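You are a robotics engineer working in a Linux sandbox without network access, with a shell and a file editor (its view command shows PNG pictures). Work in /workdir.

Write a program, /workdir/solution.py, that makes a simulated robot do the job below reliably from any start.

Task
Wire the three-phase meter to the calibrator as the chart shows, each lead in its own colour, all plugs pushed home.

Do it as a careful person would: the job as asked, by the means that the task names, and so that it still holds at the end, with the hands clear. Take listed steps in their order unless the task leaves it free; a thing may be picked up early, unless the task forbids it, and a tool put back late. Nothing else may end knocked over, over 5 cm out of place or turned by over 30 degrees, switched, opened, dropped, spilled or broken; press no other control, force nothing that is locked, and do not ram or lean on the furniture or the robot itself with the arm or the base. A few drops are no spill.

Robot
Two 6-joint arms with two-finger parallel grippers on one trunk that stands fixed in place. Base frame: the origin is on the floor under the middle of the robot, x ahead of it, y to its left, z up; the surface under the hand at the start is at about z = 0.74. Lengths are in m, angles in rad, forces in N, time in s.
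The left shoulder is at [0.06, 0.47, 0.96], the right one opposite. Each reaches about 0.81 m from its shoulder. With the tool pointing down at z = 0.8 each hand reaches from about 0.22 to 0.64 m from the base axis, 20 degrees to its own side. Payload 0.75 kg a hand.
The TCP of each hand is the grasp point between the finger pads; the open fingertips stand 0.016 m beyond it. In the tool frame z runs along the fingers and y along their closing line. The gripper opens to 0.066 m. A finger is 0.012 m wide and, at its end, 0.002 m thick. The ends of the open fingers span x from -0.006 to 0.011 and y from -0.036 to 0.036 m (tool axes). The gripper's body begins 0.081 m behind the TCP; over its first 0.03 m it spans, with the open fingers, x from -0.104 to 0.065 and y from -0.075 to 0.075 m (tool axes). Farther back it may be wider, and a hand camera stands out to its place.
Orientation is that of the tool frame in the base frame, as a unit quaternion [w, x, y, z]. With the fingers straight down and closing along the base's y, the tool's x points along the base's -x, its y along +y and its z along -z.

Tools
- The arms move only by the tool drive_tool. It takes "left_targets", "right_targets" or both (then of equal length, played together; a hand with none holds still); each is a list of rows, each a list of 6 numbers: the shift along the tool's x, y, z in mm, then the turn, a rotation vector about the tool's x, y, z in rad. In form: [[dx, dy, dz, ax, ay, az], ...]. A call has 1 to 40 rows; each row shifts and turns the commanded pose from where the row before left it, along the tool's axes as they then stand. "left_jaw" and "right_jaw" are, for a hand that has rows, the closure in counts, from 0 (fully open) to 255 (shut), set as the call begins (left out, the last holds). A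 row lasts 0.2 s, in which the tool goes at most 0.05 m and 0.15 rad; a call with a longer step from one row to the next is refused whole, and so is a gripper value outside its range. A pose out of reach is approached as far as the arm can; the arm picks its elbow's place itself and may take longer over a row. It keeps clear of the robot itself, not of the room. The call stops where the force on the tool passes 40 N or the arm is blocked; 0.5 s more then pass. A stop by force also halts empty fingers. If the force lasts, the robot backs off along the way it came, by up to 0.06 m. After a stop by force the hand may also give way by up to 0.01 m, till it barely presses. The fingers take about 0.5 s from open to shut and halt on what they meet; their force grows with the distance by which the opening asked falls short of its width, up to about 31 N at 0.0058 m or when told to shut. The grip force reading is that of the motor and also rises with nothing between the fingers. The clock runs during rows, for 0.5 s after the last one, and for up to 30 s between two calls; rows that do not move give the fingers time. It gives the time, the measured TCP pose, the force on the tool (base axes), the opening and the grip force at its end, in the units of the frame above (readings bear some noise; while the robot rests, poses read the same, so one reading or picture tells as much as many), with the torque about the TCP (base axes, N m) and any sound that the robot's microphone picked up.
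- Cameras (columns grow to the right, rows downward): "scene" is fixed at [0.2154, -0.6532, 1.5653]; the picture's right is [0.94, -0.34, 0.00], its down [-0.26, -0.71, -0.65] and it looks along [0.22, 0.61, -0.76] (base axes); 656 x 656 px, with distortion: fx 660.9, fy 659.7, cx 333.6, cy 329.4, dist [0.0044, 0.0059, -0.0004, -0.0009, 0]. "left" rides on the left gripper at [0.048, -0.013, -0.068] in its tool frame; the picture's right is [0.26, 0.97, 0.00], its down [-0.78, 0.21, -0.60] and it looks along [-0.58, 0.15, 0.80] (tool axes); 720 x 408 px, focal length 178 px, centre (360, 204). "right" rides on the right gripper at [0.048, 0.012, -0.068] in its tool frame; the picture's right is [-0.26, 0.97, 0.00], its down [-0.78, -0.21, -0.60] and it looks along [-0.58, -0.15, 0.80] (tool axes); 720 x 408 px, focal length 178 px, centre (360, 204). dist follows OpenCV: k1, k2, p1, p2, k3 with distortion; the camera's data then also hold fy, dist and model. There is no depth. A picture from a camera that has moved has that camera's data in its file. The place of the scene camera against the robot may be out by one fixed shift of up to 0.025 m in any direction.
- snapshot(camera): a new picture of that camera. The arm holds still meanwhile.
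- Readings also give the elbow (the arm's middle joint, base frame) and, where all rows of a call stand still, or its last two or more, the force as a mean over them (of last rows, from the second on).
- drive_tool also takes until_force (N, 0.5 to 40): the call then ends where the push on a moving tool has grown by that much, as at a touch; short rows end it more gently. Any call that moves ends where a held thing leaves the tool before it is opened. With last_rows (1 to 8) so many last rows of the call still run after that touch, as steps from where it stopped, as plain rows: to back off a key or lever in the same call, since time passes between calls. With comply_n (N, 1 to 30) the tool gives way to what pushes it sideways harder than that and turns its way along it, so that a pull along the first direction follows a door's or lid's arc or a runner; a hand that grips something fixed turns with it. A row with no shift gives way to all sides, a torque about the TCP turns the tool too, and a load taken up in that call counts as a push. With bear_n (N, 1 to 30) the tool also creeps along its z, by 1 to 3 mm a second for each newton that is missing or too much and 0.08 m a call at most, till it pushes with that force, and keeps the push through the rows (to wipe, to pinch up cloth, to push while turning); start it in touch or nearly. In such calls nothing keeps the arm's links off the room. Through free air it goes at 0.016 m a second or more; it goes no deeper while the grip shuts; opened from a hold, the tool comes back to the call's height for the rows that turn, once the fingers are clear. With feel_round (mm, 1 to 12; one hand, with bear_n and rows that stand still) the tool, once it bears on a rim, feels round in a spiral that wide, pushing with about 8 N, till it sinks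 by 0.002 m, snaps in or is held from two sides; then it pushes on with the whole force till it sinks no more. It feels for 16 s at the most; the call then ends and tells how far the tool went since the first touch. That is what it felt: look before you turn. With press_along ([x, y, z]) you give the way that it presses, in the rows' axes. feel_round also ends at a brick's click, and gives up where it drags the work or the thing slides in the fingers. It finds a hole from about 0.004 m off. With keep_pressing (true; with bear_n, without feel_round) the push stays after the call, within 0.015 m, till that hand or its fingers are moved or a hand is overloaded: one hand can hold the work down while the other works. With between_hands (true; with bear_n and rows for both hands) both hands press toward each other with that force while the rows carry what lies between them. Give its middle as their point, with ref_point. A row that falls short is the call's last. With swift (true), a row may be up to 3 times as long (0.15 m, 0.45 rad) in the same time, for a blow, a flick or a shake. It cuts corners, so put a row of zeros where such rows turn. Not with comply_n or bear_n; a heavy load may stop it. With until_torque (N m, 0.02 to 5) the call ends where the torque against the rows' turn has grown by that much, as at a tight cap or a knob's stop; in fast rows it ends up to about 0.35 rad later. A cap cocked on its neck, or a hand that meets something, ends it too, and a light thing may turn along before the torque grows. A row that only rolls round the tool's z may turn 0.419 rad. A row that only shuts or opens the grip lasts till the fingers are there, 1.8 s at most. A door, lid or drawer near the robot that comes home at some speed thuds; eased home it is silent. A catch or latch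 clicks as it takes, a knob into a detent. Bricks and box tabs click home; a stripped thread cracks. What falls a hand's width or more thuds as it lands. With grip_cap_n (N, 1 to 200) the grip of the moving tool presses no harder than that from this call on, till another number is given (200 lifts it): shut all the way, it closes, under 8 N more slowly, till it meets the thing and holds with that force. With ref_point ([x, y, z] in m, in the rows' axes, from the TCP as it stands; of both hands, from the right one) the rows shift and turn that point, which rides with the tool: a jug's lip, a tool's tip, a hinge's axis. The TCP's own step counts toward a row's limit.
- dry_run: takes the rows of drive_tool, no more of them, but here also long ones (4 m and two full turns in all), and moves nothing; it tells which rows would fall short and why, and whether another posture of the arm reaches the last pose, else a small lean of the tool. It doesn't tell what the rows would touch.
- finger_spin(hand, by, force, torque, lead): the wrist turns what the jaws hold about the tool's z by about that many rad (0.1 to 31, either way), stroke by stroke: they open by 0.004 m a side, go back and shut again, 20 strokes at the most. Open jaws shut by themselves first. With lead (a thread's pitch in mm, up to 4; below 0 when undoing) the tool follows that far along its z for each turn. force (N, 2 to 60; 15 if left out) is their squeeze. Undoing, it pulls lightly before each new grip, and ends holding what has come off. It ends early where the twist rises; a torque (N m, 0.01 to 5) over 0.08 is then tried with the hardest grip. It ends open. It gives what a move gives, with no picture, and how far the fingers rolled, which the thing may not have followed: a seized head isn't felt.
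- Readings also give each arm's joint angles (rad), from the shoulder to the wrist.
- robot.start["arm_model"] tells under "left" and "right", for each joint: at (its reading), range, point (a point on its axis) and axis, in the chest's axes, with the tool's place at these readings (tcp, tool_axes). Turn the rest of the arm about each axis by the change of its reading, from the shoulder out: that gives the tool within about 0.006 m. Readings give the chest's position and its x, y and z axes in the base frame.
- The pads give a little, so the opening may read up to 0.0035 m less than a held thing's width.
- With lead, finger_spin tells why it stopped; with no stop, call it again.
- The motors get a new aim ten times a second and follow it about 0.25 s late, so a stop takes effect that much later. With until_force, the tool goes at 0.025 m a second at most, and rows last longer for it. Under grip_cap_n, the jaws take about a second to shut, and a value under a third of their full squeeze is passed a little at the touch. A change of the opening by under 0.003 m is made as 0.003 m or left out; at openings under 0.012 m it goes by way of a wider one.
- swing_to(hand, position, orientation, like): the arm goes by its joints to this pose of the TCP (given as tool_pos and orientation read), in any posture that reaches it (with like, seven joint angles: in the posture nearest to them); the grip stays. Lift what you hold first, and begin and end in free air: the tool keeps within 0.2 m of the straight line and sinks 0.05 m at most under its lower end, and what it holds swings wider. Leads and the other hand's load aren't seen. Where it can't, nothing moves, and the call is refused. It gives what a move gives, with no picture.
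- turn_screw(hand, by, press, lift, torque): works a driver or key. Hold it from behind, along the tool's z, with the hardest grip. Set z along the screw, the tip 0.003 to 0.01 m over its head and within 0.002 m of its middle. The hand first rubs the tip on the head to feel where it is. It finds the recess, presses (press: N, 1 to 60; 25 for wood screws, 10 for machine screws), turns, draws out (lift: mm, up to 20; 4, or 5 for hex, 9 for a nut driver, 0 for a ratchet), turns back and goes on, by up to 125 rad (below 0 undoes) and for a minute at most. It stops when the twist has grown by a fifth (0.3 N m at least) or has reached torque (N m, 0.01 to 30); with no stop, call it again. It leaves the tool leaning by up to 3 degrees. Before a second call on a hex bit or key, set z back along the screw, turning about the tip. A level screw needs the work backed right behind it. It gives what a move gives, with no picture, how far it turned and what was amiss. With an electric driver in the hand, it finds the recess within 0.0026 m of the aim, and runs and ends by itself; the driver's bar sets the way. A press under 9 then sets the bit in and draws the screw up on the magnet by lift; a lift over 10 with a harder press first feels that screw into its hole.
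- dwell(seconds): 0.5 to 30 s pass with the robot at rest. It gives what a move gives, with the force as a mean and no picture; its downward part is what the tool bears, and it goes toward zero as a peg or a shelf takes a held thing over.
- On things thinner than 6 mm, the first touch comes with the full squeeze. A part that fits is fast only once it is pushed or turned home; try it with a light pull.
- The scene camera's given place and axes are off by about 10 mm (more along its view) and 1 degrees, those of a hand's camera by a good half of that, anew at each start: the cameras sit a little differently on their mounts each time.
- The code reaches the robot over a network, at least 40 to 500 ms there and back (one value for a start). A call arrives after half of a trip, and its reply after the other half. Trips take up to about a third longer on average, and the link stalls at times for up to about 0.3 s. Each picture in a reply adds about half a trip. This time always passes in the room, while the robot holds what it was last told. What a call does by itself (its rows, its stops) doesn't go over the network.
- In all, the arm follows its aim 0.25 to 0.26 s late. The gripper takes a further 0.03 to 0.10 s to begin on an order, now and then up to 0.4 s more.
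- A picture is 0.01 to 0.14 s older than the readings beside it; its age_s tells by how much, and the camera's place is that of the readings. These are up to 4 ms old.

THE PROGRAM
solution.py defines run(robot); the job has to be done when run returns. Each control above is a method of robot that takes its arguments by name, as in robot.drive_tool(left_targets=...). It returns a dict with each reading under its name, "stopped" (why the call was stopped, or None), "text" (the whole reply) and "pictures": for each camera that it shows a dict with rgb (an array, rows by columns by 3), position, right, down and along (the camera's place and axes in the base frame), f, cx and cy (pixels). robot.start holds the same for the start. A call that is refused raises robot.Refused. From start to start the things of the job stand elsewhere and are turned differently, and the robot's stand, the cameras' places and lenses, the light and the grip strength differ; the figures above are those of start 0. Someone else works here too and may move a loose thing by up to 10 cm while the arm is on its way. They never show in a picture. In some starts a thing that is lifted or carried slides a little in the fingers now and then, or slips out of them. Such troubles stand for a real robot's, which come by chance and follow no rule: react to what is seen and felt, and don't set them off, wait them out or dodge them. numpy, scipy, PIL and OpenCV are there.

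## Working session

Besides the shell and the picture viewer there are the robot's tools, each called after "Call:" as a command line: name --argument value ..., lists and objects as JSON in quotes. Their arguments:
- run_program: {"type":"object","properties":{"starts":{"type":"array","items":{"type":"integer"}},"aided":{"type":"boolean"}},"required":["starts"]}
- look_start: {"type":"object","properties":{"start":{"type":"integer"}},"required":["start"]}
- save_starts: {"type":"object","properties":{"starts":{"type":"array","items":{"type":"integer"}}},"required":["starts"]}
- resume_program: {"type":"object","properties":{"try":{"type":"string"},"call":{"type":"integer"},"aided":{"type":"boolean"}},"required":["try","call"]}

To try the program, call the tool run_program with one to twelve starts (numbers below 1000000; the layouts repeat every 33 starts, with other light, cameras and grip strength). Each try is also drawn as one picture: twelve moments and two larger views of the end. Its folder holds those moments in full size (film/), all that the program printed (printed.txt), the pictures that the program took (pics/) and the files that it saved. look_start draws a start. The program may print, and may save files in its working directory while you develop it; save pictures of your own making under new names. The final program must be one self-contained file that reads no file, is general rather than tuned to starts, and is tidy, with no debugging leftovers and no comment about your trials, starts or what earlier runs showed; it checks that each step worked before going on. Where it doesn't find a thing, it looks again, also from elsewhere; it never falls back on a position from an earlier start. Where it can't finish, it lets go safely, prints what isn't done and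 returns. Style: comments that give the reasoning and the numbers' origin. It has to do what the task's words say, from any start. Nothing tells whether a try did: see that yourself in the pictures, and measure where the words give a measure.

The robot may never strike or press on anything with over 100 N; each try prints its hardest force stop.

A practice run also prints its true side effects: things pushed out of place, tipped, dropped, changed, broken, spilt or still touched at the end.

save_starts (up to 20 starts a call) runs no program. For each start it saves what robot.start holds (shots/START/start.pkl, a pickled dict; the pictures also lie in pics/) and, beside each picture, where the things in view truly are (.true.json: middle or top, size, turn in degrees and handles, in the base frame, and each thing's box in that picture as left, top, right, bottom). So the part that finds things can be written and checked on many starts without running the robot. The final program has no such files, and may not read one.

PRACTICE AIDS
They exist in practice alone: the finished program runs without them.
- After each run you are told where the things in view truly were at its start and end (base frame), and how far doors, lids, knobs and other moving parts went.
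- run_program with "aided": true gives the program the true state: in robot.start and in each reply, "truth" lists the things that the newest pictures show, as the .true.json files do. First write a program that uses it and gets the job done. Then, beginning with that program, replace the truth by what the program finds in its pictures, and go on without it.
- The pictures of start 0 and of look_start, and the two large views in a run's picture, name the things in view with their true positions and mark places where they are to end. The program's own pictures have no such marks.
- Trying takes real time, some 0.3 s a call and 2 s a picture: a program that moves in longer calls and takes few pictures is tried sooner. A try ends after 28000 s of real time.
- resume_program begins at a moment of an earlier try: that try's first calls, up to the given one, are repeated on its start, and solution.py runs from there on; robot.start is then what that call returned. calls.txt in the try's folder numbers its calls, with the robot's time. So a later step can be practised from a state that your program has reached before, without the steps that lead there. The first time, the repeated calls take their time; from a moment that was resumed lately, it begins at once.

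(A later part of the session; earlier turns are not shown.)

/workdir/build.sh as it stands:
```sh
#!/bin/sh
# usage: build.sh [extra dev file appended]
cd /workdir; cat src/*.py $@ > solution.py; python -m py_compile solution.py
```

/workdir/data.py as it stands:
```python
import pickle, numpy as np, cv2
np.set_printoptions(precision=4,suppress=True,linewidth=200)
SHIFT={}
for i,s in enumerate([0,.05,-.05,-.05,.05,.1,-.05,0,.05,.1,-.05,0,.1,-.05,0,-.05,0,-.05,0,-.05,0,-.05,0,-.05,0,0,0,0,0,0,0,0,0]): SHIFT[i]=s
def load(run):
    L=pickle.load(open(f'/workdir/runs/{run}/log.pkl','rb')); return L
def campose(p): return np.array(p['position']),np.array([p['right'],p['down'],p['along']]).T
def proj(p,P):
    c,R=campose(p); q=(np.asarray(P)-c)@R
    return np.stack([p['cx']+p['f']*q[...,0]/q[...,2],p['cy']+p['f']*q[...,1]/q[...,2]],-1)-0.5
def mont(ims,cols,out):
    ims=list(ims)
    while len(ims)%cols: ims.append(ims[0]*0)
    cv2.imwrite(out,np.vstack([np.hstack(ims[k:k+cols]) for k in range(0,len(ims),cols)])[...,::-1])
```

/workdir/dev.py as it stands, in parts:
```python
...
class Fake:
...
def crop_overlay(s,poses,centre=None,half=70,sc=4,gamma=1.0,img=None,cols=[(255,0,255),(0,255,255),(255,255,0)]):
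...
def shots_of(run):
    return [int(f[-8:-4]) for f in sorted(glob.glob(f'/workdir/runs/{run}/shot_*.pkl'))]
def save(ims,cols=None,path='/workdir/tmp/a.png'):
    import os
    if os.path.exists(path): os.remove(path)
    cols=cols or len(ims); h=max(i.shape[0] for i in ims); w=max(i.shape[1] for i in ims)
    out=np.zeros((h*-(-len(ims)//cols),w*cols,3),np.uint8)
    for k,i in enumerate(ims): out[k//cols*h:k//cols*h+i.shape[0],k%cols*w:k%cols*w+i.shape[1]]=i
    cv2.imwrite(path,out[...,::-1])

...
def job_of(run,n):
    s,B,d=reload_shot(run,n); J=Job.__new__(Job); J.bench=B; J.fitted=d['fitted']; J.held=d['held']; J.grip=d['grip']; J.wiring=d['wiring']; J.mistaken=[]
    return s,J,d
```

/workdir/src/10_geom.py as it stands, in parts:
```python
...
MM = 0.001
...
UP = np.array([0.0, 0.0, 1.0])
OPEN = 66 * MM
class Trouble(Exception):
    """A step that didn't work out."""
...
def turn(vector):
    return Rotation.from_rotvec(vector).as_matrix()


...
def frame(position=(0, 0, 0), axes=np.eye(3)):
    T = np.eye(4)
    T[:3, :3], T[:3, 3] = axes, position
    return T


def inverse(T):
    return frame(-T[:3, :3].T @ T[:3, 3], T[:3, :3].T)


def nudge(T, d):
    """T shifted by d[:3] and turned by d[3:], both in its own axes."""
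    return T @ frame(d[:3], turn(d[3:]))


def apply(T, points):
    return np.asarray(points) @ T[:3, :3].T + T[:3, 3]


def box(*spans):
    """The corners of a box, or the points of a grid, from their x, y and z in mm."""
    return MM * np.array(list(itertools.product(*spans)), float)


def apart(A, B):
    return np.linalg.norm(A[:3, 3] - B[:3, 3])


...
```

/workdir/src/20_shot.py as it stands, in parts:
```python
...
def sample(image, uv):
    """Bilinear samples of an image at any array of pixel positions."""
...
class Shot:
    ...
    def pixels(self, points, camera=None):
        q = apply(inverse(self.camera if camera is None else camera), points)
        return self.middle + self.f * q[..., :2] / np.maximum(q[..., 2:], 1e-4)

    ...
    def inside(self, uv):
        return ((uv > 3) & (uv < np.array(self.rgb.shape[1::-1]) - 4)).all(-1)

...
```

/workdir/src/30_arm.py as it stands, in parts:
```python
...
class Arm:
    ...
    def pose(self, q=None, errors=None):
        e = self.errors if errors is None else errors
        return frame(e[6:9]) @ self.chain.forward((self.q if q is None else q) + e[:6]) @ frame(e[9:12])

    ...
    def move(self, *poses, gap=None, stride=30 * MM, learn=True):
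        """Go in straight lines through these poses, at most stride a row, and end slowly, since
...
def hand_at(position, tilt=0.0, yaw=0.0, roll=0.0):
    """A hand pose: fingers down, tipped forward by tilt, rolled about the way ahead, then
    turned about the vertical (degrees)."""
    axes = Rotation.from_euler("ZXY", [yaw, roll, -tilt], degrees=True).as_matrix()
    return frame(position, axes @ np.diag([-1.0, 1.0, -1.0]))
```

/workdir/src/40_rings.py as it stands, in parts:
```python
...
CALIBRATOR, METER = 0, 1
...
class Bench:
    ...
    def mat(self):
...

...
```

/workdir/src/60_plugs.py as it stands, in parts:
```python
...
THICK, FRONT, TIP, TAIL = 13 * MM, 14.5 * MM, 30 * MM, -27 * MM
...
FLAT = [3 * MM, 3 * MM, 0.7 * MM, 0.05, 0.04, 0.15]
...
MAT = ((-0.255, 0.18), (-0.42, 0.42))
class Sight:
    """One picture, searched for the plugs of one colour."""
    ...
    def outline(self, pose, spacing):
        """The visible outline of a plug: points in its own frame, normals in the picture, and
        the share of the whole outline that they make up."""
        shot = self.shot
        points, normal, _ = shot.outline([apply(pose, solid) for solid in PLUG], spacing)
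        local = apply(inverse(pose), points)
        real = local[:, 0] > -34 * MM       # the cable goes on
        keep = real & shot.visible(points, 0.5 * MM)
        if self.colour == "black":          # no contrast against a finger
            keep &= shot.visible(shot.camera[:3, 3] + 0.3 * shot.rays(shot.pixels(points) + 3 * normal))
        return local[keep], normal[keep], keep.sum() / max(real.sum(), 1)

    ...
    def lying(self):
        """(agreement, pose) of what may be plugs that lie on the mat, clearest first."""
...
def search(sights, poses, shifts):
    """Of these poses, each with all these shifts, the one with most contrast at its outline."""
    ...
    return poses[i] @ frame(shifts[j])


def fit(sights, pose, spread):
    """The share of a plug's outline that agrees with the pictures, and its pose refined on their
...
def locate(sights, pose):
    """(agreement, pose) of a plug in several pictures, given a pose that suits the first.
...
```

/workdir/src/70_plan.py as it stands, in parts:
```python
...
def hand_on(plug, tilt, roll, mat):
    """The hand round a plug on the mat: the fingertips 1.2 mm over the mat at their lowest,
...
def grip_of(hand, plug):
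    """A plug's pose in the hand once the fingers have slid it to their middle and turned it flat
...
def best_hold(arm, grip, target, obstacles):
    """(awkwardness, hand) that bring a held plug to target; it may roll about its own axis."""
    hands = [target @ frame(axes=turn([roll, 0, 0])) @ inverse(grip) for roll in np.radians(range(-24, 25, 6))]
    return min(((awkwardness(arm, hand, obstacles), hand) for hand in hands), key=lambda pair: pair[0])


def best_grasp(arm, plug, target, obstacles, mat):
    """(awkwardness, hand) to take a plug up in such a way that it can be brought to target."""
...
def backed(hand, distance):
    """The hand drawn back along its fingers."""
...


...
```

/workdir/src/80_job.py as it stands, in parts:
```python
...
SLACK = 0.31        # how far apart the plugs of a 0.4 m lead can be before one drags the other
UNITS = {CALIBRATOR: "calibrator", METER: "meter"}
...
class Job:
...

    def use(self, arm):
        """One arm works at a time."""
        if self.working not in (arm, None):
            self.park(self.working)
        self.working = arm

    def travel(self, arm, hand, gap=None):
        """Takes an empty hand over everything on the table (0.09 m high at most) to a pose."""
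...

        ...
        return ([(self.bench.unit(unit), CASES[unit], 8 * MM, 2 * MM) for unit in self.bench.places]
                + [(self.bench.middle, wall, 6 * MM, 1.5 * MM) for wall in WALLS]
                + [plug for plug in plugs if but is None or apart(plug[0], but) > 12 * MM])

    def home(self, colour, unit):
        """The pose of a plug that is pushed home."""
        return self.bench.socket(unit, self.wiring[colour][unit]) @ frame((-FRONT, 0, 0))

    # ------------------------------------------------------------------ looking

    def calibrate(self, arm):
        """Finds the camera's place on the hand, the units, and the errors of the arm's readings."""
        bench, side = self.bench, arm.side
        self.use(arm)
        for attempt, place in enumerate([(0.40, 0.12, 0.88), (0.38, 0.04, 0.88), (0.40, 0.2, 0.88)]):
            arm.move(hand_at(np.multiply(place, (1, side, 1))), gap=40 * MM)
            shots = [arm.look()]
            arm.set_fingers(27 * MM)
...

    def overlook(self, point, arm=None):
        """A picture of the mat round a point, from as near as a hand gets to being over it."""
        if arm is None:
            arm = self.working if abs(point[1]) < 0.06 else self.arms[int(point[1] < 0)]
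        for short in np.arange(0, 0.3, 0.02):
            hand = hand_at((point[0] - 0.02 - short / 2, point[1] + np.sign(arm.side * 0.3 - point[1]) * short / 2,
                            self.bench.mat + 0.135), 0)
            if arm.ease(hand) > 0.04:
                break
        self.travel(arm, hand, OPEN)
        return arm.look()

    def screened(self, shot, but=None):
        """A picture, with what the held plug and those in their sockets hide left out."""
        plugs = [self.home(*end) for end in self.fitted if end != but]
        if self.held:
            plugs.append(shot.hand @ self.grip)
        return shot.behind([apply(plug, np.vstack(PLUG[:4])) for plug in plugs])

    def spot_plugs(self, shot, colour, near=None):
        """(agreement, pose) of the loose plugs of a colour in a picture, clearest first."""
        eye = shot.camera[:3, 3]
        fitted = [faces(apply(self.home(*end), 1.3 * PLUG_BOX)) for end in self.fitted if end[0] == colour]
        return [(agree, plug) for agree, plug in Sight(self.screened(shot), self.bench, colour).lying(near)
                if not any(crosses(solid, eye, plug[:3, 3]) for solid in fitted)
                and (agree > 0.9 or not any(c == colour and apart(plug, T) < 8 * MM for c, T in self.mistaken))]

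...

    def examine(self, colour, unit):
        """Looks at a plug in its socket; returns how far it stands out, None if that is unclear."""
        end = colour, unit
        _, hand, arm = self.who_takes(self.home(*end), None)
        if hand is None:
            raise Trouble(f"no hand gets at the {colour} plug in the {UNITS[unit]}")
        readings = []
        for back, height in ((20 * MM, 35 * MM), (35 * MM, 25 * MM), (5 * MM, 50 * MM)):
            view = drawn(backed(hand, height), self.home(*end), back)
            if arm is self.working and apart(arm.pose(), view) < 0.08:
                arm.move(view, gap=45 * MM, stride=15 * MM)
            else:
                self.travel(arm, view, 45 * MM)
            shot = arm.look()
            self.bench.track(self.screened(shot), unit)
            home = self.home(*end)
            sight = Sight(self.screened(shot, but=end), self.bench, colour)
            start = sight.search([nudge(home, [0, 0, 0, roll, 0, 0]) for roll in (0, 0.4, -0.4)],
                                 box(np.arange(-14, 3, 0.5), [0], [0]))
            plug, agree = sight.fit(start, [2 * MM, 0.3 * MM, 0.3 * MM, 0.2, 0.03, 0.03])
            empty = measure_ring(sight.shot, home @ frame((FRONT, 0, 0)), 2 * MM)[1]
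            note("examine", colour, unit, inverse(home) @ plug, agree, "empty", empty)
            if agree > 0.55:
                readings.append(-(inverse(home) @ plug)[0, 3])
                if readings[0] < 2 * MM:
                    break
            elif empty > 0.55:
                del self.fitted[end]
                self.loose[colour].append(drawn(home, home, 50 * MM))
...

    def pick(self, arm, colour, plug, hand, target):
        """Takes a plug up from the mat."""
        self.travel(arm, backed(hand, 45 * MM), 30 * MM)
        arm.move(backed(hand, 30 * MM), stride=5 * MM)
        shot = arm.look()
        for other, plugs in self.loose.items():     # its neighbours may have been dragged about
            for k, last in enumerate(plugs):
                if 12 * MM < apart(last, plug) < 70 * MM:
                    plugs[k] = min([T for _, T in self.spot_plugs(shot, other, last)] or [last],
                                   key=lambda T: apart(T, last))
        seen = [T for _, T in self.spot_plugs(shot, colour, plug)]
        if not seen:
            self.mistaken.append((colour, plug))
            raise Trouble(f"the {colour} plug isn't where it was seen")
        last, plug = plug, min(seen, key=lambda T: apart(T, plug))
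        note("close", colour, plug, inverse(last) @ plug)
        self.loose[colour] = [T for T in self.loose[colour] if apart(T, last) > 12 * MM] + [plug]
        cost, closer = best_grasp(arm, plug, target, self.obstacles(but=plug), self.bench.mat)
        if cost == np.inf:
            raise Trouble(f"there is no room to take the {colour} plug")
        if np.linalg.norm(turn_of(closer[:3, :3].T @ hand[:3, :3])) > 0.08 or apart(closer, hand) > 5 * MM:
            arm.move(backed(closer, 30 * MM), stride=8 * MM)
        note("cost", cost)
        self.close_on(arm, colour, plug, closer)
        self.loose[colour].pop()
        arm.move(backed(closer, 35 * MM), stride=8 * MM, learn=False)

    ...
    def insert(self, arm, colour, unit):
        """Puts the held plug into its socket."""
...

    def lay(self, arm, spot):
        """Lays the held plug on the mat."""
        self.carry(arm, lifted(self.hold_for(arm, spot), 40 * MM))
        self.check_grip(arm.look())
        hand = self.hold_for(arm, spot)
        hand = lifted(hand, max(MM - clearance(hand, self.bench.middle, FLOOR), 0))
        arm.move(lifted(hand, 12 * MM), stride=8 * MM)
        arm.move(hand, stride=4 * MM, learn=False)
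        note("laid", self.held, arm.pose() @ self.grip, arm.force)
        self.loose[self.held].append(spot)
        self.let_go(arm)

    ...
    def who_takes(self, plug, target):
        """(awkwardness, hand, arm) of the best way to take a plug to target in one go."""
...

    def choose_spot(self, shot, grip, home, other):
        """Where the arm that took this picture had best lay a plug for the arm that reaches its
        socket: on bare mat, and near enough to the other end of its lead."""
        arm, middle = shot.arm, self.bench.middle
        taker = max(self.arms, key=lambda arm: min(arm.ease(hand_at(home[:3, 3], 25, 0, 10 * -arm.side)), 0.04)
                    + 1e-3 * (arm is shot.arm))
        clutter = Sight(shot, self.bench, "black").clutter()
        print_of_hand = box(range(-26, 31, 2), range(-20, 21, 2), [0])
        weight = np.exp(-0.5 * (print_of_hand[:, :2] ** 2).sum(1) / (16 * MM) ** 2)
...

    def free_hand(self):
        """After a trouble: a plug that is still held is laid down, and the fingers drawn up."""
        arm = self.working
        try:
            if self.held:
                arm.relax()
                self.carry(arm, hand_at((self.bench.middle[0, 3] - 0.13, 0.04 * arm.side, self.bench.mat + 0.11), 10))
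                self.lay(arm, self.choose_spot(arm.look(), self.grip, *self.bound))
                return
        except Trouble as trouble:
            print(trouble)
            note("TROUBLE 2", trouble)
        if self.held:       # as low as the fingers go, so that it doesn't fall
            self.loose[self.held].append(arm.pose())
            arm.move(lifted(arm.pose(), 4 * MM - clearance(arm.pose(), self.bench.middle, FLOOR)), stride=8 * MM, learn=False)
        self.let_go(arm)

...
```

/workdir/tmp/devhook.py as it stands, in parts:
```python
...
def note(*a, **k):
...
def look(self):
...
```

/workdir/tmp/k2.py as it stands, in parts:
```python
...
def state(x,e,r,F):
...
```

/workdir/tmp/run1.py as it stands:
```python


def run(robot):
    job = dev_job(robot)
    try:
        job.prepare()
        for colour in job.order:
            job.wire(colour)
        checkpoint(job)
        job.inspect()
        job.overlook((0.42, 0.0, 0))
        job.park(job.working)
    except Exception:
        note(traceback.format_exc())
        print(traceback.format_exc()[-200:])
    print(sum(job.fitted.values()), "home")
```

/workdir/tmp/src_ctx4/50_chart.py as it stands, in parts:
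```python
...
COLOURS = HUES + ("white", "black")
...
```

```bash
cd /workdir; cat > tmp/t3.py <<'EOF'
import sys; sys.path.insert(0,'/workdir')
from dev import *
ims=[]
for st in (0,1,3,5):
    run=f'026_start{st}'; out=[]
    for n in shots_of(run):
        d=pickle.load(open(f'runs/{run}/shot_{n:04d}.pkl','rb'))
        if not d['held'] or n>400: continue
        s,J,d=job_of(run,n); sg=Sight(s,J.bench,J.held); E=s.hand@J.grip
        a,p=fit([sg],E,[1.5 * MM, 0.2 * MM, 0.05 * MM, 0.01, 0.002, 0.005])
        a2,p2=fit([sg],search([sg],[E],box(np.arange(-8,8.1,.5),[0],[0])),[1.5 * MM, 0.5 * MM, 0.05 * MM, 0.05, 0.002, 0.005])
        out.append('%d %s %.2f/%.2f x%.1f y%.1f'%(n,J.held[:2],a,a2,*(inverse(E)@p2)[:2,3]*1000))
        if a<0.8: ims.append(crop_overlay(s,[p2],half=50,sc=3))
    print(st,'; '.join(out))
save(ims[:15],5)
EOF
OMP_NUM_THREADS=1 python tmp/t3.py
```

```text
0 79 gr 0.72/0.76 x0.8 y-0.0; 99 gr 0.89/0.94 x0.5 y-0.1; 127 gr 0.86/0.87 x1.1 y-0.6; 155 re 0.84/0.92 x3.2 y0.1; 175 re 0.84/0.94 x0.8 y-0.0
1 77 gr 0.79/0.72 x1.3 y-0.1; 97 gr 0.82/0.80 x2.6 y0.2; 127 gr 0.88/0.93 x0.3 y-0.1; 156 re 0.86/0.88 x2.3 y0.1; 186 re 0.85/0.85 x1.6 y0.1; 213 bl 0.75/0.78 x2.2 y-0.1; 233 bl 0.84/0.85 x1.0 y0.1; 261 bl 0.81/0.83 x0.9 y0.1; 289 ye 0.62/0.69 x2.1 y0.4; 309 ye 0.66/0.69 x-0.4 y0.3; 338 ye 0.77/0.78 x3.1 y0.3; 367 wh 0.82/0.88 x1.5 y-0.1; 370 wh 0.99/0.99 x0.5 y-0.2; 372 wh 0.89/0.85 x0.8 y-0.3; 391 wh 0.75/0.72 x0.6 y0.0; 394 wh 0.89/0.89 x0.7 y-0.1; 396 wh 0.46/0.47 x7.2 y-0.2
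3 79 gr 0.75/0.91 x0.8 y-0.2; 99 gr 0.88/0.88 x0.7 y-0.1; 126 gr 0.58/0.58 x1.3 y-0.3; 154 re 0.88/0.91 x0.6 y-0.0; 174 re 0.99/0.95 x0.5 y0.0; 200 re 0.90/0.89 x1.3 y-0.3; 230 bl 0.89/0.87 x1.1 y-0.1; 250 bl 0.91/0.90 x0.6 y-0.2; 278 bl 0.81/0.74 x0.4 y-0.4; 303 ye 0.55/0.53 x0.7 y0.8
5 77 gr 0.99/0.90 x1.2 y-0.0; 97 gr 0.98/0.96 x0.7 y-0.0; 124 gr 0.91/0.91 x0.2 y0.2; 151 re 0.98/0.96 x2.3 y-0.0; 184 re 0.95/0.98 x0.8 y-0.2; 211 bl 0.97/0.95 x0.5 y0.0; 235 bl 0.96/0.97 x0.9 y-0.1; 264 bl 0.92/0.94 x2.0 y0.1; 296 ye 0.77/0.76 x0.8 y0.1; 316 ye 0.84/0.87 x1.1 y-0.1; 347 ye 0.85/0.89 x1.3 y-0.2; 376 wh 0.85/0.87 x-0.2 y0.3; 379 wh 0.94/0.94 x-0.3 y0.2; 381 wh 0.80/0.81 x-0.4 y0.2
```

View /workdir/tmp/a.png

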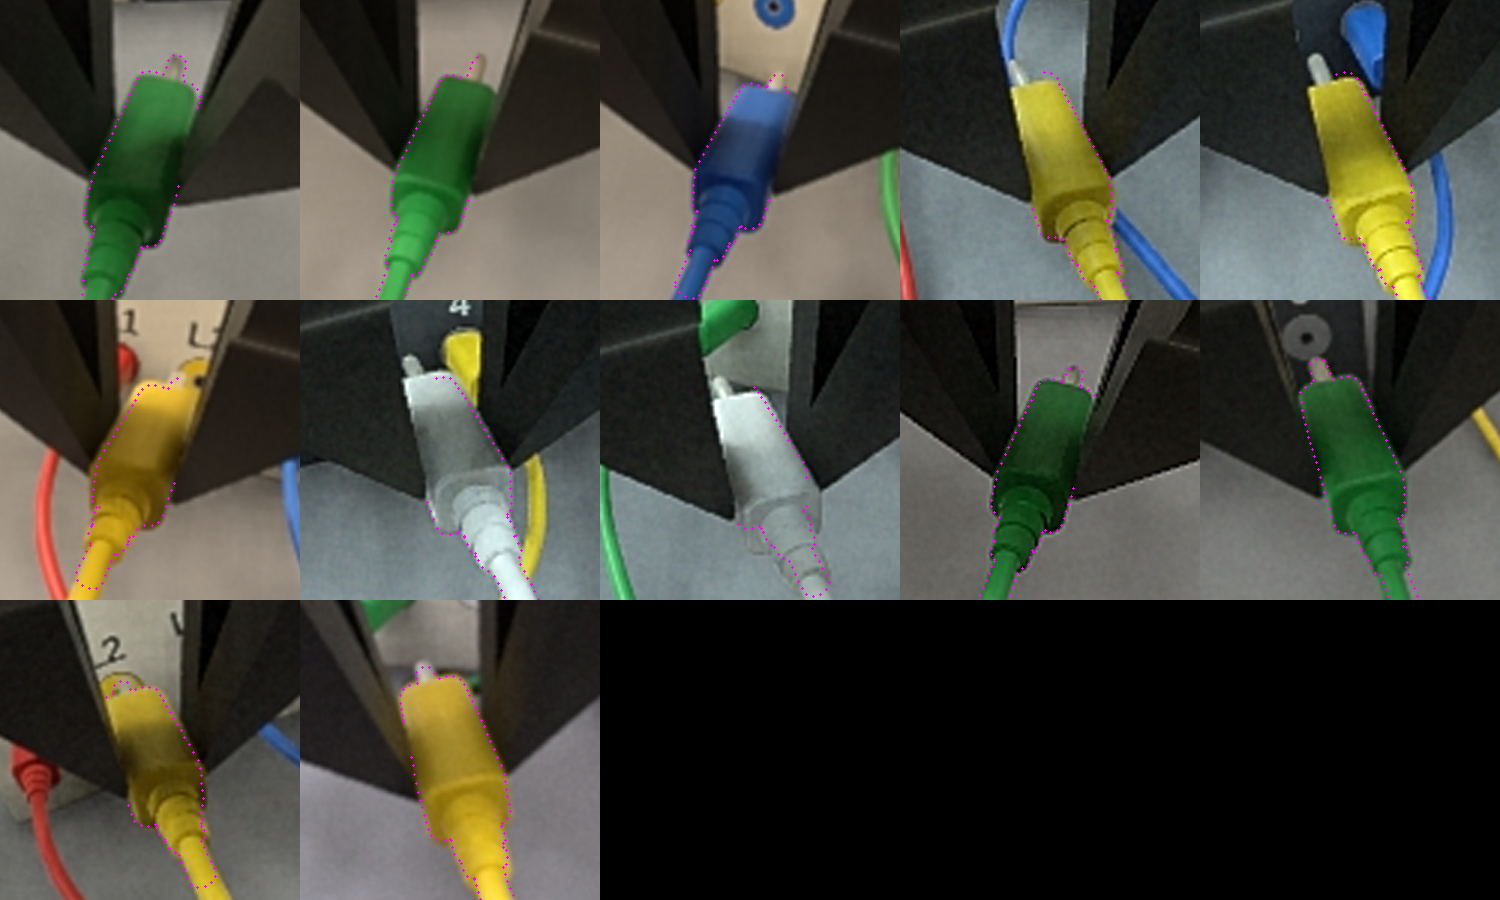

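```bash
cd /workdir; python - <<'EOF'
def sub(path, old, new):
    s=open(path).read(); assert s.count(old)==1,(path,old,s.count(old)); open(path,'w').write(s.replace(old,new))
def swap(path, a, b, new):
    s=open(path).read(); i=s.index(a); j=s.index(b,i) if b else len(s); open(path,'w').write(s[:i]+new+s[j:])
sub('src/60_plugs.py','''        shot = self.shot
        points, normal, _ = shot.outline(''','''        shot = self.shot
        if apply(inverse(shot.camera), pose[:3, 3])[2] < 40 * MM or not shot.inside(shot.pixels(pose[:3, 3])):
            return np.zeros((0, 3)), np.zeros((0, 2)), 0.0
        points, normal, _ = shot.outline(''')
J='src/80_job.py'
swap(J,'    def overlook(self','    def screened(self','''    def overlook(self, point, arm=None):
        """A picture of the mat round a point, from as near as a hand gets to being over it."""
        if arm is None:
            arm = self.working if abs(point[1]) < 0.06 else self.arms[int(point[1] < 0)]
        for short in np.arange(0, 0.3, 0.02):
            hand = hand_at((point[0] - 0.02 - short / 2, point[1] + np.sign(arm.side * 0.3 - point[1]) * short / 2,
                            self.bench.mat + 0.135), 0)
            if arm.ease(hand) > 0.04:
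                break
        self.travel(arm, hand, OPEN)
        return arm.look()

''')
swap(J,'    def spot_plugs(self','    def examine(self','''    def sight(self, shot, colour, but=None):
        return Sight(self.screened(shot, but), self.bench, colour)

    def find(self, colour, count):
        """So many loose plugs of a colour, left to right, each with two pictures that show it.
        They are sought where they were last seen, then all over."""
        middle = self.bench.middle
        points = [plug[:3, 3] for plug in self.loose[colour]]
        sweep = [apply(middle, (x, y, 0)) for x in (-0.13, 0.03) for y in np.arange(-0.33, 0.34, 0.11)
                 if x < 0 or abs(y) > 0.25]
        sweep.sort(key=lambda point: min((np.linalg.norm(point - last) for last in points), default=point[1]))
        found, known = [], [self.home(*end) for end in self.fitted if end[0] == colour]
        for point in points + sweep:
            if any(np.linalg.norm((plug[:3, 3] - point)[:2]) < 15 * MM for plug, _ in found):
                continue
            sights = [self.sight(self.overlook(point), colour)]
            for clear, guess in sights[0].lying()[:4]:
                note("see", colour, clear, guess)
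                if any(apart(guess, other) < 15 * MM for other in known):
                    continue
                if len(sights) == 1 or np.linalg.norm((sights[1].shot.camera - guess)[:2, 3]) > 0.13:
                    sights = [sights[0], self.sight(self.second_look(sights[0].shot, guess), colour)]
                agree, plug = locate(sights, guess)
                doubtful = agree < 0.9 and any(c == colour and apart(plug, T) < 8 * MM for c, T in self.mistaken)
                if agree > 0.68 and not doubtful and all(apart(plug, other) > 11 * MM for other in known):
                    found.append((plug, sights))
                    known.append(plug)
                if len(found) == count:
                    found.sort(key=lambda entry: -entry[0][1, 3])
                    self.loose[colour] = [plug for plug, _ in found]
                    note("found", colour, *self.loose[colour])
                    return found
        raise Trouble(f"a {colour} plug isn't to be found")

    def second_look(self, shot, plug):
        """A picture of a plug from 5 cm or more beside the first, for its height."""
        arm = shot.arm if plug[1, 3] * shot.arm.side > -0.06 else self.other(shot.arm)
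        # Toward the middle of the room beside the units, where neither they nor the table's end interfere.
        way = np.sign(self.bench.middle[1, 3] + 0.31 * arm.side - plug[1, 3])
        point = plug[:3, 3] + [0, 0.06 * way, 0]
        if abs(point[1] - shot.hand[1, 3]) < 0.05:
            point[1] = shot.hand[1, 3] + 0.06 * way * (1 if abs(plug[1, 3]) < 0.1 else -1)
        return self.overlook(point, arm)

    def list_leads(self):
        """The colours in the order to work in. On each side the lead nearest the units goes
        first, so that none is drawn across another that still waits; of the two sides, the one
        whose lead has farther to span, while the mat is still clear."""
        middle = self.bench.middle
        shots = [self.overlook(apply(middle, (0.02, y, 0))) for y in (0.29, 0.35, -0.29, -0.35)]
        sides, order = ([], []), []
        for colour in COLOURS:
            plugs = self.loose[colour]
            for clear, plug in sorted((seen for shot in shots for seen in self.sight(shot, colour).lying()),
                                      key=first, reverse=True):
                if clear > 0.7 and len(plugs) < 2 and all(apart(plug, other) > 12 * MM for other in plugs):
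                    plugs.append(plug)
            y = np.mean([apply(inverse(middle), plug[:3, 3])[1] for plug in plugs] or [-1])
            sides[int(y < 0)].append((abs(y), colour))
        for side in sides:
            side.sort()
        while any(sides):
            order.append(max(filter(None, sides), key=lambda side: self.span(side[0][1])).pop(0)[1])
        return order

    def check_grip(self, shot):
        """Updates the held plug's pose in the hand from a picture: it may have slid or fallen."""
        colour = self.held
        if shot.gap < 3 * MM:
            self.held = None
            self.loose[colour].append(shot.hand)
            raise Trouble(f"the {colour} plug has slipped out of the fingers")
        sights, expected = [Sight(shot, self.bench, colour)], shot.hand @ self.grip
        # One picture tells little along its line of sight, so the height stays as it was taken,
        # unless the plug is clearly somewhere else.
        agree, plug = fit(sights, expected, [1.5 * MM, 0.2 * MM, 0.05 * MM, 0.01, 0.002, 0.005])
        note("in hand", colour, inverse(expected) @ plug, agree, shot.gap)
        if agree < 0.55:
            poses = [nudge(expected, [0, 0, 0, 0, pitch, 0]) for pitch in np.radians(range(-40, 41, 4))]
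            slid = fit(sights, search(sights, poses, box(range(-16, 17), [0], range(-8, 9))),
                       [2 * MM, 0.3 * MM, 2 * MM, 0.02, 0.08, 0.01])
            note("in hand 2", colour, inverse(expected) @ slid[1], slid[0])
            plug = slid[1] if slid[0] > agree + 0.35 else plug if agree > 0.35 else expected
        self.grip = inverse(shot.hand) @ plug

''')
sub(J,'''            sight = Sight(self.screened(shot, but=end), self.bench, colour)
            start = sight.search([nudge(home, [0, 0, 0, roll, 0, 0]) for roll in (0, 0.4, -0.4)],
                                 box(np.arange(-14, 3, 0.5), [0], [0]))
            plug, agree = sight.fit(start, [2 * MM, 0.3 * MM, 0.3 * MM, 0.2, 0.03, 0.03])
''','''            sight = self.sight(shot, colour, but=end)
            start = search([sight], [nudge(home, [0, 0, 0, roll, 0, 0]) for roll in (0, 0.4, -0.4)],
                           box(np.arange(-14, 3, 0.5), [0], [0]))
            agree, plug = fit([sight], start, [2 * MM, 0.3 * MM, 0.3 * MM, 0.2, 0.03, 0.03])
''')
swap(J,'    def pick(self','        cost, closer = best_grasp','''    def pick(self, arm, colour, plug, sights, hand, target):
        """Takes a plug up from the mat, after a last look from close by."""
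        self.travel(arm, backed(hand, 45 * MM), 30 * MM)
        arm.move(backed(hand, 30 * MM), stride=5 * MM)
        shot = arm.look()
        for other, plugs in self.loose.items():     # its neighbours may have been dragged about
            for k, last in enumerate(plugs):
                if 12 * MM < apart(last, plug) < 70 * MM:
                    seen = [T for clear, T in self.sight(shot, other).lying() if clear > 0.7 and apart(T, plug) > 10 * MM]
                    plugs[k] = min(seen, key=lambda T: apart(T, last), default=last)
        close = self.sight(shot, colour)
        last, plug = plug, locate([close, *sights], search([close], [plug], box(range(-6, 7), range(-4, 5), [0])))[1]
        agree = fit([close], plug, np.multiply(FLAT, 0.2))[0]
        note("close", colour, plug, inverse(last) @ plug, agree)
        if agree < 0.55:
            self.mistaken.append((colour, last))
            raise Trouble(f"the {colour} plug isn't where it was seen")
        self.loose[colour] = [T for T in self.loose[colour] if T is not last] + [plug]
''')
sub(J,'''    def use(self, arm):''','''    def other(self, arm):
        return self.arms[1 - self.arms.index(arm)]

    def use(self, arm):''')
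sub(J,'''    # ------------------------------------------------------------------ looking
''','''    def span(self, colour):
        return apart(self.home(colour, CALIBRATOR), self.home(colour, METER))

    # ------------------------------------------------------------------ looking
''')
swap(J,'    def choose_spot(self','    def free_hand(self','''    def choose_spot(self, shots, grip, home, other):
        """Where the arm that took these pictures had best lay a plug for the arm that reaches
        its socket: on bare mat, and near enough to the other end of its lead."""
        arm, middle = shots[0].arm, self.bench.middle
        taker = arm if arm.ease(hand_at(home[:3, 3], 25, 0, 10 * -arm.side)) > 0.04 else self.other(arm)
        clutter = np.nan_to_num(np.fmax.reduce([self.sight(shot, "black").clutter() for shot in shots]), nan=0.3)
        # The plug, the fingers, and 15 mm more ahead: let go, it is pushed on by its lead.
        footprint = box(range(-26, 46, 2), range(-22, 23, 2), [0])
        weight = np.exp(-0.5 * (((footprint - [6 * MM, 0, 0])[:, :2] / [24 * MM, 15 * MM]) ** 2).sum(1))
        spots = []
        for x, y, yaw in itertools.product(np.arange(-0.2, -0.085, 0.01), np.arange(-0.14, 0.141, 0.01), range(-60, 61, 15)):
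            spot = frame((middle[0, 3] + x, y, self.bench.mat + THICK / 2), turn(np.radians(yaw) * UP))
            cells = (apply(inverse(middle) @ spot, footprint)[:, 1::-1] - [MAT[1][0], MAT[0][0]]) / MM
            covered = sample(clutter, cells) @ weight / weight.sum()
            drag = max(apart(spot, other) - SLACK, 0)
            spots.append((250 * covered + 150 * drag + 0.15 * abs(yaw - 35 * np.sign(y - other[1, 3])), covered, spot))
        best = (np.inf, None)
        obstacles = self.obstacles()
        for cost, covered, spot in sorted(spots, key=first):
            if cost > best[0] - 8:
                break
            # It also turns by up to 25 degrees: the other hand must still get at it.
            turned = [hand_on(nudge(spot, [0.01, 0, 0, 0, 0, a]), 22, -6 * taker.side, self.bench.mat) for a in (-0.45, 0.45)]
            ease = min(taker.ease(hand) for hand in turned)
            if ease > 0.04:
                cost += 600 * max(0.065 - ease, 0) + best_hold(arm, grip, spot, obstacles)[0]
                if cost < best[0]:
                    best = (cost, spot, covered)
        if best[1] is None:
            raise Trouble("there is no place to lay the plug")
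        note("spot", best[1], best[0], best[2], clutter=clutter)
        return best[1]

    def drawback(self, colour, plug, unit, other, direct):
        """What speaks against moving this plug toward that unit before the lead's other plug."""
        home = self.home(colour, unit)
        leftward = np.sign(home[1, 3] - self.home(colour, 1 - unit)[1, 3])
        # Taken past the other plug, it would bury that one under its lead.
        passes = (plug[1, 3] - other[1, 3]) * np.sign(other[1, 3] - home[1, 3]) > 0 and abs(home[1, 3] - other[1, 3]) > 0.06
        # The left plug in the right unit makes a loop, which takes about 0.2 m of spare lead.
        looped = (plug[1, 3] - other[1, 3]) * leftward < 0
        # The other plug, dragged along, mustn't get under those that are already in their sockets.
        dragged = home + (other - home) * SLACK / apart(home, other)
        snagged = apart(home, other) > SLACK and any(apart(dragged, self.home(*end)) < 0.075 for end in self.fitted)
        return (6 * passes + looped * (1 if self.span(colour) < 0.16 else 8) + (4 * snagged if direct else 2)
                + apart(home, other))

    def step(self, colour):
        """Moves one plug of a lead: into its socket if it can, else within reach of the other arm."""
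        units = [unit for unit in UNITS if (colour, unit) not in self.fitted]
        found = self.find(colour, len(units))
        options = []
        for (k, (plug, sights)), unit in itertools.product(enumerate(found), units):
            home = self.home(colour, unit)
            cost, hand, arm = self.who_takes(plug, home)
            other = found[1 - k][0] if len(found) == 2 else self.home(colour, 1 - unit)
            drawback = self.drawback(colour, plug, unit, other, cost < np.inf)
            options.append((drawback, plug, sights, unit, other, hand, arm))
        _, plug, sights, unit, other, hand, arm = min(options, key=first)
        home = self.home(colour, unit)
        note("step", colour, unit, plug, [round(float(o[0]), 2) for o in options], arm.name, hand is not None)
        self.bound = home, other
        if hand is not None:
            self.pick(arm, colour, plug, sights, hand, home)
            self.insert(arm, colour, unit)
            return
        _, hand, arm = self.who_takes(plug, None)
        if hand is None:
            raise Trouble(f"no hand can take the {colour} plug where it lies")
        shots = [self.overlook((self.bench.middle[0, 3] - back, arm.side * y, 0), arm) for back, y in ((0.15, 0), (0.07, 0.02))]
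        spot = self.choose_spot(shots, grip_of(hand, plug), home, other)
        hand = best_grasp(arm, plug, spot, self.obstacles(but=plug), self.bench.mat)[1]
        self.pick(arm, colour, plug, sights, hand, spot)
        self.lay(arm, spot)

''')
sub(J,'self.choose_spot(arm.look(), self.grip','self.choose_spot([arm.look()], self.grip')
sub(J,'''    def lay(self, arm, spot):
        """Lays the held plug on the mat."""
''','''    def lay(self, arm, spot):
        """Lays the held plug on the mat."""
''')
EOF
sed -i 's/key=lambda pair: pair\[0\]/key=first/' src/*.py; ./build.sh tmp/devhook.py tmp/run1.py
cat > tmp/t4.py <<'EOF'
# offline dry test of find/pick/step logic is not possible; test drawback choices on the initial layout
import sys; sys.path.insert(0,'/workdir')
from dev import *
for st in (0,1,3,5):
    run=f'026_start{st}'; f=sorted(glob.glob(f'runs/{run}/state_*.pkl'))[0]; state=pickle.load(open(f,'rb'))
    J=Job(Fake(pickle.load(open(f'runs/{run}/start.pkl','rb'))))
    for a,s in zip(J.arms,state['arms']): a.__dict__.update(s)
    J.bench.places=state['places']; J.__dict__.update(state['job']); J.working=J.arms[1]
    print(st,J.order)
    for col in ('yellow','green','red','blue','white','black'):
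        P=sorted(J.loose[col],key=lambda p:-p[1,3]); out=[]
        for k,u in itertools.product((0,1),(0,1)):
            c,h,a=J.who_takes(P[k],J.home(col,u)); out.append((round(float(J.drawback(col,P[k],u,P[1-k],c<np.inf)),2),'LR'[k]+'CM'[u],round(float(c))if c<np.inf else '-'))
        print('  ',col,sorted(out)); J.loose[col]=[]; J.fitted.update({(col,0):True,(col,1):True})
EOF
OMP_NUM_THREADS=1 python tmp/t4.py
```

```text
0 ['green', 'red', 'blue', 'yellow', 'white', 'black']
   yellow [(2.43, 'LC', '-'), (6.13, 'RM', 3), (8.16, 'LM', 10), (14.4, 'RC', 43)]
   green [(2.46, 'RM', '-'), (6.19, 'LC', 11), (8.22, 'RC', 15), (16.43, 'LM', '-')]
   red [(2.39, 'RM', '-'), (6.12, 'LC', 1), (8.15, 'RC', 1), (16.36, 'LM', '-')]
   blue [(2.54, 'RM', '-'), (6.24, 'LC', 9), (8.27, 'RC', 4), (16.51, 'LM', '-')]
   white [(0.36, 'LC', 5), (1.24, 'LM', 3), (6.22, 'RM', 3), (7.33, 'RC', 9)]
   black [(1.36, 'LM', 5), (4.47, 'LC', 16), (6.33, 'RM', 7), (11.45, 'RC', 26)]
1 ['green', 'red', 'blue', 'yellow', 'white', 'black']
   yellow [(2.43, 'LC', '-'), (6.13, 'RM', 3), (8.16, 'LM', 11), (16.4, 'RC', '-')]
   green [(2.46, 'RM', '-'), (6.19, 'LC', 8), (8.22, 'RC', 11), (16.43, 'LM', '-')]
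   red [(0.39, 'RM', 33), (6.12, 'LC', 3), (8.15, 'RC', 0), (14.36, 'LM', 32)]
   blue [(2.54, 'RM', '-'), (6.24, 'LC', 8), (8.27, 'RC', 4), (16.51, 'LM', '-')]
   white [(0.35, 'LC', 7), (1.24, 'LM', 3), (6.22, 'RM', 3), (7.33, 'RC', 12)]
   black [(1.36, 'LM', 6), (2.47, 'LC', '-'), (6.33, 'RM', 9), (9.45, 'RC', '-')]
3 ['green', 'red', 'blue', 'yellow', 'white', 'black']
   yellow [(0.43, 'LC', 29), (6.13, 'RM', 3), (8.16, 'LM', 11), (14.4, 'RC', 17)]
   green [(2.46, 'RM', '-'), (6.19, 'LC', 20), (8.22, 'RC', 25), (16.43, 'LM', '-')]
   red [(2.39, 'RM', '-'), (6.13, 'LC', 0), (8.15, 'RC', 1), (16.36, 'LM', '-')]
   blue [(2.54, 'RM', '-'), (6.24, 'LC', 17), (8.27, 'RC', 7), (16.51, 'LM', '-')]
   white [(0.35, 'LC', 5), (1.24, 'LM', 3), (6.22, 'RM', 3), (7.33, 'RC', 3)]
   black [(1.36, 'LM', 5), (4.47, 'LC', 11), (6.33, 'RM', 7), (11.45, 'RC', 11)]
5 ['green', 'red', 'blue', 'yellow', 'white', 'black']
   yellow [(2.43, 'LC', '-'), (6.13, 'RM', 1), (8.16, 'LM', 10), (16.4, 'RC', '-')]
   green [(2.46, 'RM', '-'), (6.19, 'LC', 8), (8.22, 'RC', 12), (16.43, 'LM', '-')]
   red [(0.39, 'RM', 13), (6.12, 'LC', 5), (8.15, 'RC', 5), (14.36, 'LM', 15)]
   blue [(2.54, 'RM', '-'), (6.24, 'LC', 8), (8.27, 'RC', 5), (16.51, 'LM', '-')]
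   white [(0.35, 'LC', 14), (1.24, 'LM', 0), (6.21, 'RM', 2), (7.33, 'RC', 15)]
   black [(1.36, 'LM', 10), (2.47, 'LC', '-'), (6.33, 'RM', 18), (9.44, 'RC', '-')]
```

```bash
cd /workdir; python - <<'EOF'
def sub(path, old, new):
    s=open(path).read(); assert s.count(old)==1,(path,old,s.count(old)); open(path,'w').write(s.replace(old,new))
J='src/80_job.py'
sub(J,'def choose_spot(self, shots, grip, home, other):','def choose_spot(self, shots, grip, colour, unit, other):')
sub(J,'''        its socket: on bare mat, and near enough to the other end of its lead."""
        arm, middle = shots[0].arm, self.bench.middle
''','''        its socket: on bare mat, near enough to the other end of its lead, and not in its way."""
        arm, middle = shots[0].arm, self.bench.middle
        home, other_home = self.home(colour, unit), self.home(colour, 1 - unit)
        onward = np.sign(home[1, 3] - other_home[1, 3])
''')
sub(J,'''            drag = max(apart(spot, other) - SLACK, 0)
            spots.append((250 * covered + 150 * drag + 0.15 * abs(yaw - 35 * np.sign(y - other[1, 3])), covered, spot))
''','''            drag, short = max(apart(spot, other) - SLACK, 0), max(onward * (other_home[1, 3] - y) - 0.02, 0)
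            spots.append((250 * covered + 150 * drag + 300 * short + 0.15 * abs(yaw - 35 * onward), covered, spot))
''')
sub(J,'self.bound = home, other','self.bound = colour, unit, other')
sub(J,'grip_of(hand, plug), home, other)','grip_of(hand, plug), *self.bound)')
EOF
./build.sh tmp/devhook.py tmp/run1.py
python - <<'EOF'
import json,glob
o={}
for s in range(33):
    for f in glob.glob(f'/workdir/shots/{s}/pics/*.true.json'):
        t=json.load(open(f)); t=t if isinstance(t,list) else t.get('things',t)
        for x in t:
            if x['name']=='yellow lead': o[s]=round(x['centre'][1]+.325,2)
print(o)
EOF
```

```text
{0: 0.0, 1: 0.05, 2: -0.05, 3: -0.05, 4: 0.05, 5: 0.1, 6: -0.05, 7: 0.0, 8: 0.05, 9: 0.1, 10: -0.05, 11: 0.0, 12: 0.1, 13: -0.05, 14: 0.0, 15: -0.05, 16: 0.0, 17: -0.05, 18: 0.0, 19: -0.05, 20: 0.0, 21: -0.05, 22: 0.0, 23: -0.05, 24: 0.0, 25: 0.0, 26: 0.0, 27: 0.0, 28: 0.0, 29: 0.0, 30: 0.0, 31: 0.0, 32: 0.0}
```

Call:
run_program --starts '[2,4,7,9]' --aided true

```text
start 2: the program ran to its end; ended at 1029 s after 532 calls; force stops 0; side effects: none; picture: runs/027_start2/film.png
truly, at the start (base frame, m): red lead middle [0.433, 0.191, 0.751]; red plug middle [0.559, 0.205, 0.754], turned -90.0 degrees; red plug middle [0.559, 0.177, 0.754], turned -90.0 degrees; yellow lead middle [0.434, -0.375, 0.751]; yellow plug middle [0.56, -0.361, 0.754], turned -90.0 degrees; yellow plug middle [0.56, -0.389, 0.754], turned -90.0 degrees; blue lead middle [0.433, 0.247, 0.751]; blue plug middle [0.559, 0.261, 0.754], turned -90.0 degrees; blue plug middle [0.559, 0.233, 0.754], turned -90.0 degrees; black lead middle [0.434, -0.487, 0.751]; black plug middle [0.56, -0.473, 0.754], turned -90.0 degrees; black plug middle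 [0.56, -0.501, 0.754], turned -90.0 degrees; green lead middle [0.433, 0.135, 0.751]; green plug middle [0.559, 0.149, 0.754], turned -90.0 degrees; green plug middle [0.559, 0.121, 0.754], turned -90.0 degrees; white lead middle [0.434, -0.431, 0.751]
truly, at the end (base frame, m): red lead middle [0.408, -0.058, 0.767]; red plug middle [0.514, 0.065, 0.784], turned -90.0 degrees; red plug middle [0.514, -0.176, 0.784], turned -90.0 degrees; yellow lead middle [0.416, -0.101, 0.766]; yellow plug middle [0.514, 0.033, 0.784], turned -89.0 degrees; yellow plug middle [0.514, -0.24, 0.784], turned -91.0 degrees; blue lead middle [0.414, -0.137, 0.77]; blue plug middle [0.514, 0.001, 0.784], turned -90.0 degrees; blue plug middle [0.514, -0.272, 0.784], turned -91.0 degrees; black lead middle [0.399, -0.087, 0.772]; black plug middle [0.514, -0.144, 0.784], turned -90.0 degrees; black plug middle [0.514, -0.031, 0.784], turned -90.0 degrees; green lead middle [0.408, -0.187, 0.768]; green plug middle [0.514, -0.063, 0.784], turned -90.0 degrees; green plug middle [0.514, -0.304, 0.784], turned -90.0 degrees; white lead middle [0.393, -0.146, 0.767]
12 home

start 4: the program ran to its end; ended at 1176 s after 571 calls; force stops 0; side effects: none; picture: runs/027_start4/film.png
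truly, at the start (base frame, m): red lead middle [0.434, 0.291, 0.751]; red plug middle [0.559, 0.305, 0.754], turned -90.0 degrees; red plug middle [0.559, 0.277, 0.754], turned -90.0 degrees; yellow lead middle [0.434, -0.275, 0.751]; yellow plug middle [0.559, -0.261, 0.754], turned -90.0 degrees; yellow plug middle [0.559, -0.289, 0.754], turned -90.0 degrees; blue lead middle [0.434, 0.347, 0.751]; blue plug middle [0.559, 0.361, 0.754], turned -90.0 degrees; blue plug middle [0.559, 0.333, 0.754], turned -90.0 degrees; black lead middle [0.434, -0.387, 0.751]; black plug middle [0.559, -0.373, 0.754], turned -90.0 degrees; black plug middle [0.559, -0.401, 0.754], turned -90.0 degrees; green lead middle [0.434, 0.235, 0.751]; green plug middle [0.559, 0.249, 0.754], turned -90.0 degrees; green plug middle [0.559, 0.221, 0.754], turned -90.0 degrees; white lead middle [0.434, -0.331, 0.751]
truly, at the end (base frame, m): red lead middle [0.408, 0.041, 0.767]; red plug middle [0.513, 0.165, 0.784], turned -90.0 degrees; red plug middle [0.515, -0.076, 0.784], turned -91.0 degrees; yellow lead middle [0.415, -0.002, 0.767]; yellow plug middle [0.514, 0.133, 0.784], turned -89.0 degrees; yellow plug middle [0.515, -0.14, 0.784], turned -90.0 degrees; blue lead middle [0.415, -0.037, 0.77]; blue plug middle [0.514, 0.101, 0.784], turned -89.0 degrees; blue plug middle [0.515, -0.172, 0.784], turned -90.0 degrees; black lead middle [0.4, 0.012, 0.771]; black plug middle [0.515, -0.044, 0.784], turned -90.0 degrees; black plug middle [0.514, 0.069, 0.784], turned -90.0 degrees; green lead middle [0.408, -0.086, 0.767]; green plug middle [0.515, 0.037, 0.784], turned -90.0 degrees; green plug middle [0.514, -0.204, 0.784], turned -90.0 degrees; white lead middle [0.393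, -0.045, 0.767]
12 home

start 7: the program ran to its end; ended at 1028 s after 565 calls; force stops 0; side effects: none; picture: runs/027_start7/film.png
truly, at the start (base frame, m): red lead middle [0.434, 0.241, 0.751]; red plug middle [0.559, 0.255, 0.754], turned -90.0 degrees; red plug middle [0.559, 0.227, 0.754], turned -90.0 degrees; yellow lead middle [0.434, -0.325, 0.751]; yellow plug middle [0.559, -0.311, 0.754], turned -90.0 degrees; yellow plug middle [0.559, -0.339, 0.754], turned -90.0 degrees; blue lead middle [0.434, 0.297, 0.751]; blue plug middle [0.559, 0.311, 0.754], turned -90.0 degrees; blue plug middle [0.559, 0.283, 0.754], turned -90.0 degrees; black lead middle [0.434, -0.437, 0.751]; black plug middle [0.559, -0.423, 0.754], turned -90.0 degrees; black plug middle [0.559, -0.451, 0.754], turned -90.0 degrees; green lead middle [0.434, 0.185, 0.751]; green plug middle [0.559, 0.199, 0.754], turned -90.0 degrees; green plug middle [0.559, 0.171, 0.754], turned -90.0 degrees; white lead middle [0.434, -0.381, 0.751]
truly, at the end (base frame, m): red lead middle [0.409, -0.008, 0.767]; red plug middle [0.515, 0.115, 0.784], turned -90.0 degrees; red plug middle [0.515, -0.126, 0.784], turned -90.0 degrees; yellow lead middle [0.417, -0.052, 0.766]; yellow plug middle [0.515, 0.083, 0.784], turned -90.0 degrees; yellow plug middle [0.515, -0.19, 0.784], turned -91.0 degrees; blue lead middle [0.415, -0.087, 0.77]; blue plug middle [0.515, 0.051, 0.784], turned -89.0 degrees; blue plug middle [0.515, -0.222, 0.784], turned -90.0 degrees; black lead middle [0.4, -0.036, 0.771]; black plug middle [0.515, -0.094, 0.784], turned -90.0 degrees; black plug middle [0.515, 0.019, 0.784], turned -90.0 degrees; green lead middle [0.408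, -0.137, 0.767]; green plug middle [0.515, -0.013, 0.784], turned -90.0 degrees; green plug middle [0.515, -0.254, 0.784], turned -91.0 degrees; white lead middle [0.393, -0.095, 0.766]
12 home

start 9: the program ran to its end; ended at 1073 s after 558 calls; force stops 0; side effects: none; picture: runs/027_start9/film.png
truly, at the start (base frame, m): red lead middle [0.433, 0.341, 0.751]; red plug middle [0.559, 0.355, 0.754], turned -90.0 degrees; red plug middle [0.559, 0.327, 0.754], turned -90.0 degrees; yellow lead middle [0.434, -0.225, 0.751]; yellow plug middle [0.56, -0.211, 0.754], turned -90.0 degrees; yellow plug middle [0.56, -0.239, 0.754], turned -90.0 degrees; blue lead middle [0.433, 0.397, 0.751]; blue plug middle [0.559, 0.411, 0.754], turned -90.0 degrees; blue plug middle [0.559, 0.383, 0.754], turned -90.0 degrees; black lead middle [0.434, -0.337, 0.751]; black plug middle [0.56, -0.323, 0.754], turned -90.0 degrees; black plug middle [0.56, -0.351, 0.754], turned -90.0 degrees; green lead middle [0.433, 0.285, 0.751]; green plug middle [0.559, 0.299, 0.754], turned -90.0 degrees; green plug middle [0.559, 0.271, 0.754], turned -90.0 degrees; white lead middle [0.434, -0.281, 0.751]
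truly, at the end (base frame, m): red lead middle [0.409, 0.092, 0.767]; red plug middle [0.515, 0.215, 0.784], turned -90.0 degrees; red plug middle [0.515, -0.025, 0.784], turned -91.0 degrees; yellow lead middle [0.415, 0.048, 0.767]; yellow plug middle [0.514, 0.183, 0.784], turned -89.0 degrees; yellow plug middle [0.515, -0.089, 0.784], turned -91.0 degrees; blue lead middle [0.414, 0.014, 0.771]; blue plug middle [0.515, 0.151, 0.784], turned -89.0 degrees; blue plug middle [0.515, -0.121, 0.784], turned -91.0 degrees; black lead middle [0.405, 0.068, 0.772]; black plug middle [0.515, 0.007, 0.784], turned -90.0 degrees; black plug middle [0.515, 0.119, 0.784], turned -90.0 degrees; green lead middle [0.409, -0.036, 0.766]; green plug middle [0.515, 0.087, 0.784], turned -90.0 degrees; green plug middle [0.515, -0.153, 0.784], turned -90.0 degrees; white lead middle [0.393, 0.005, 0.767]
12 home
```

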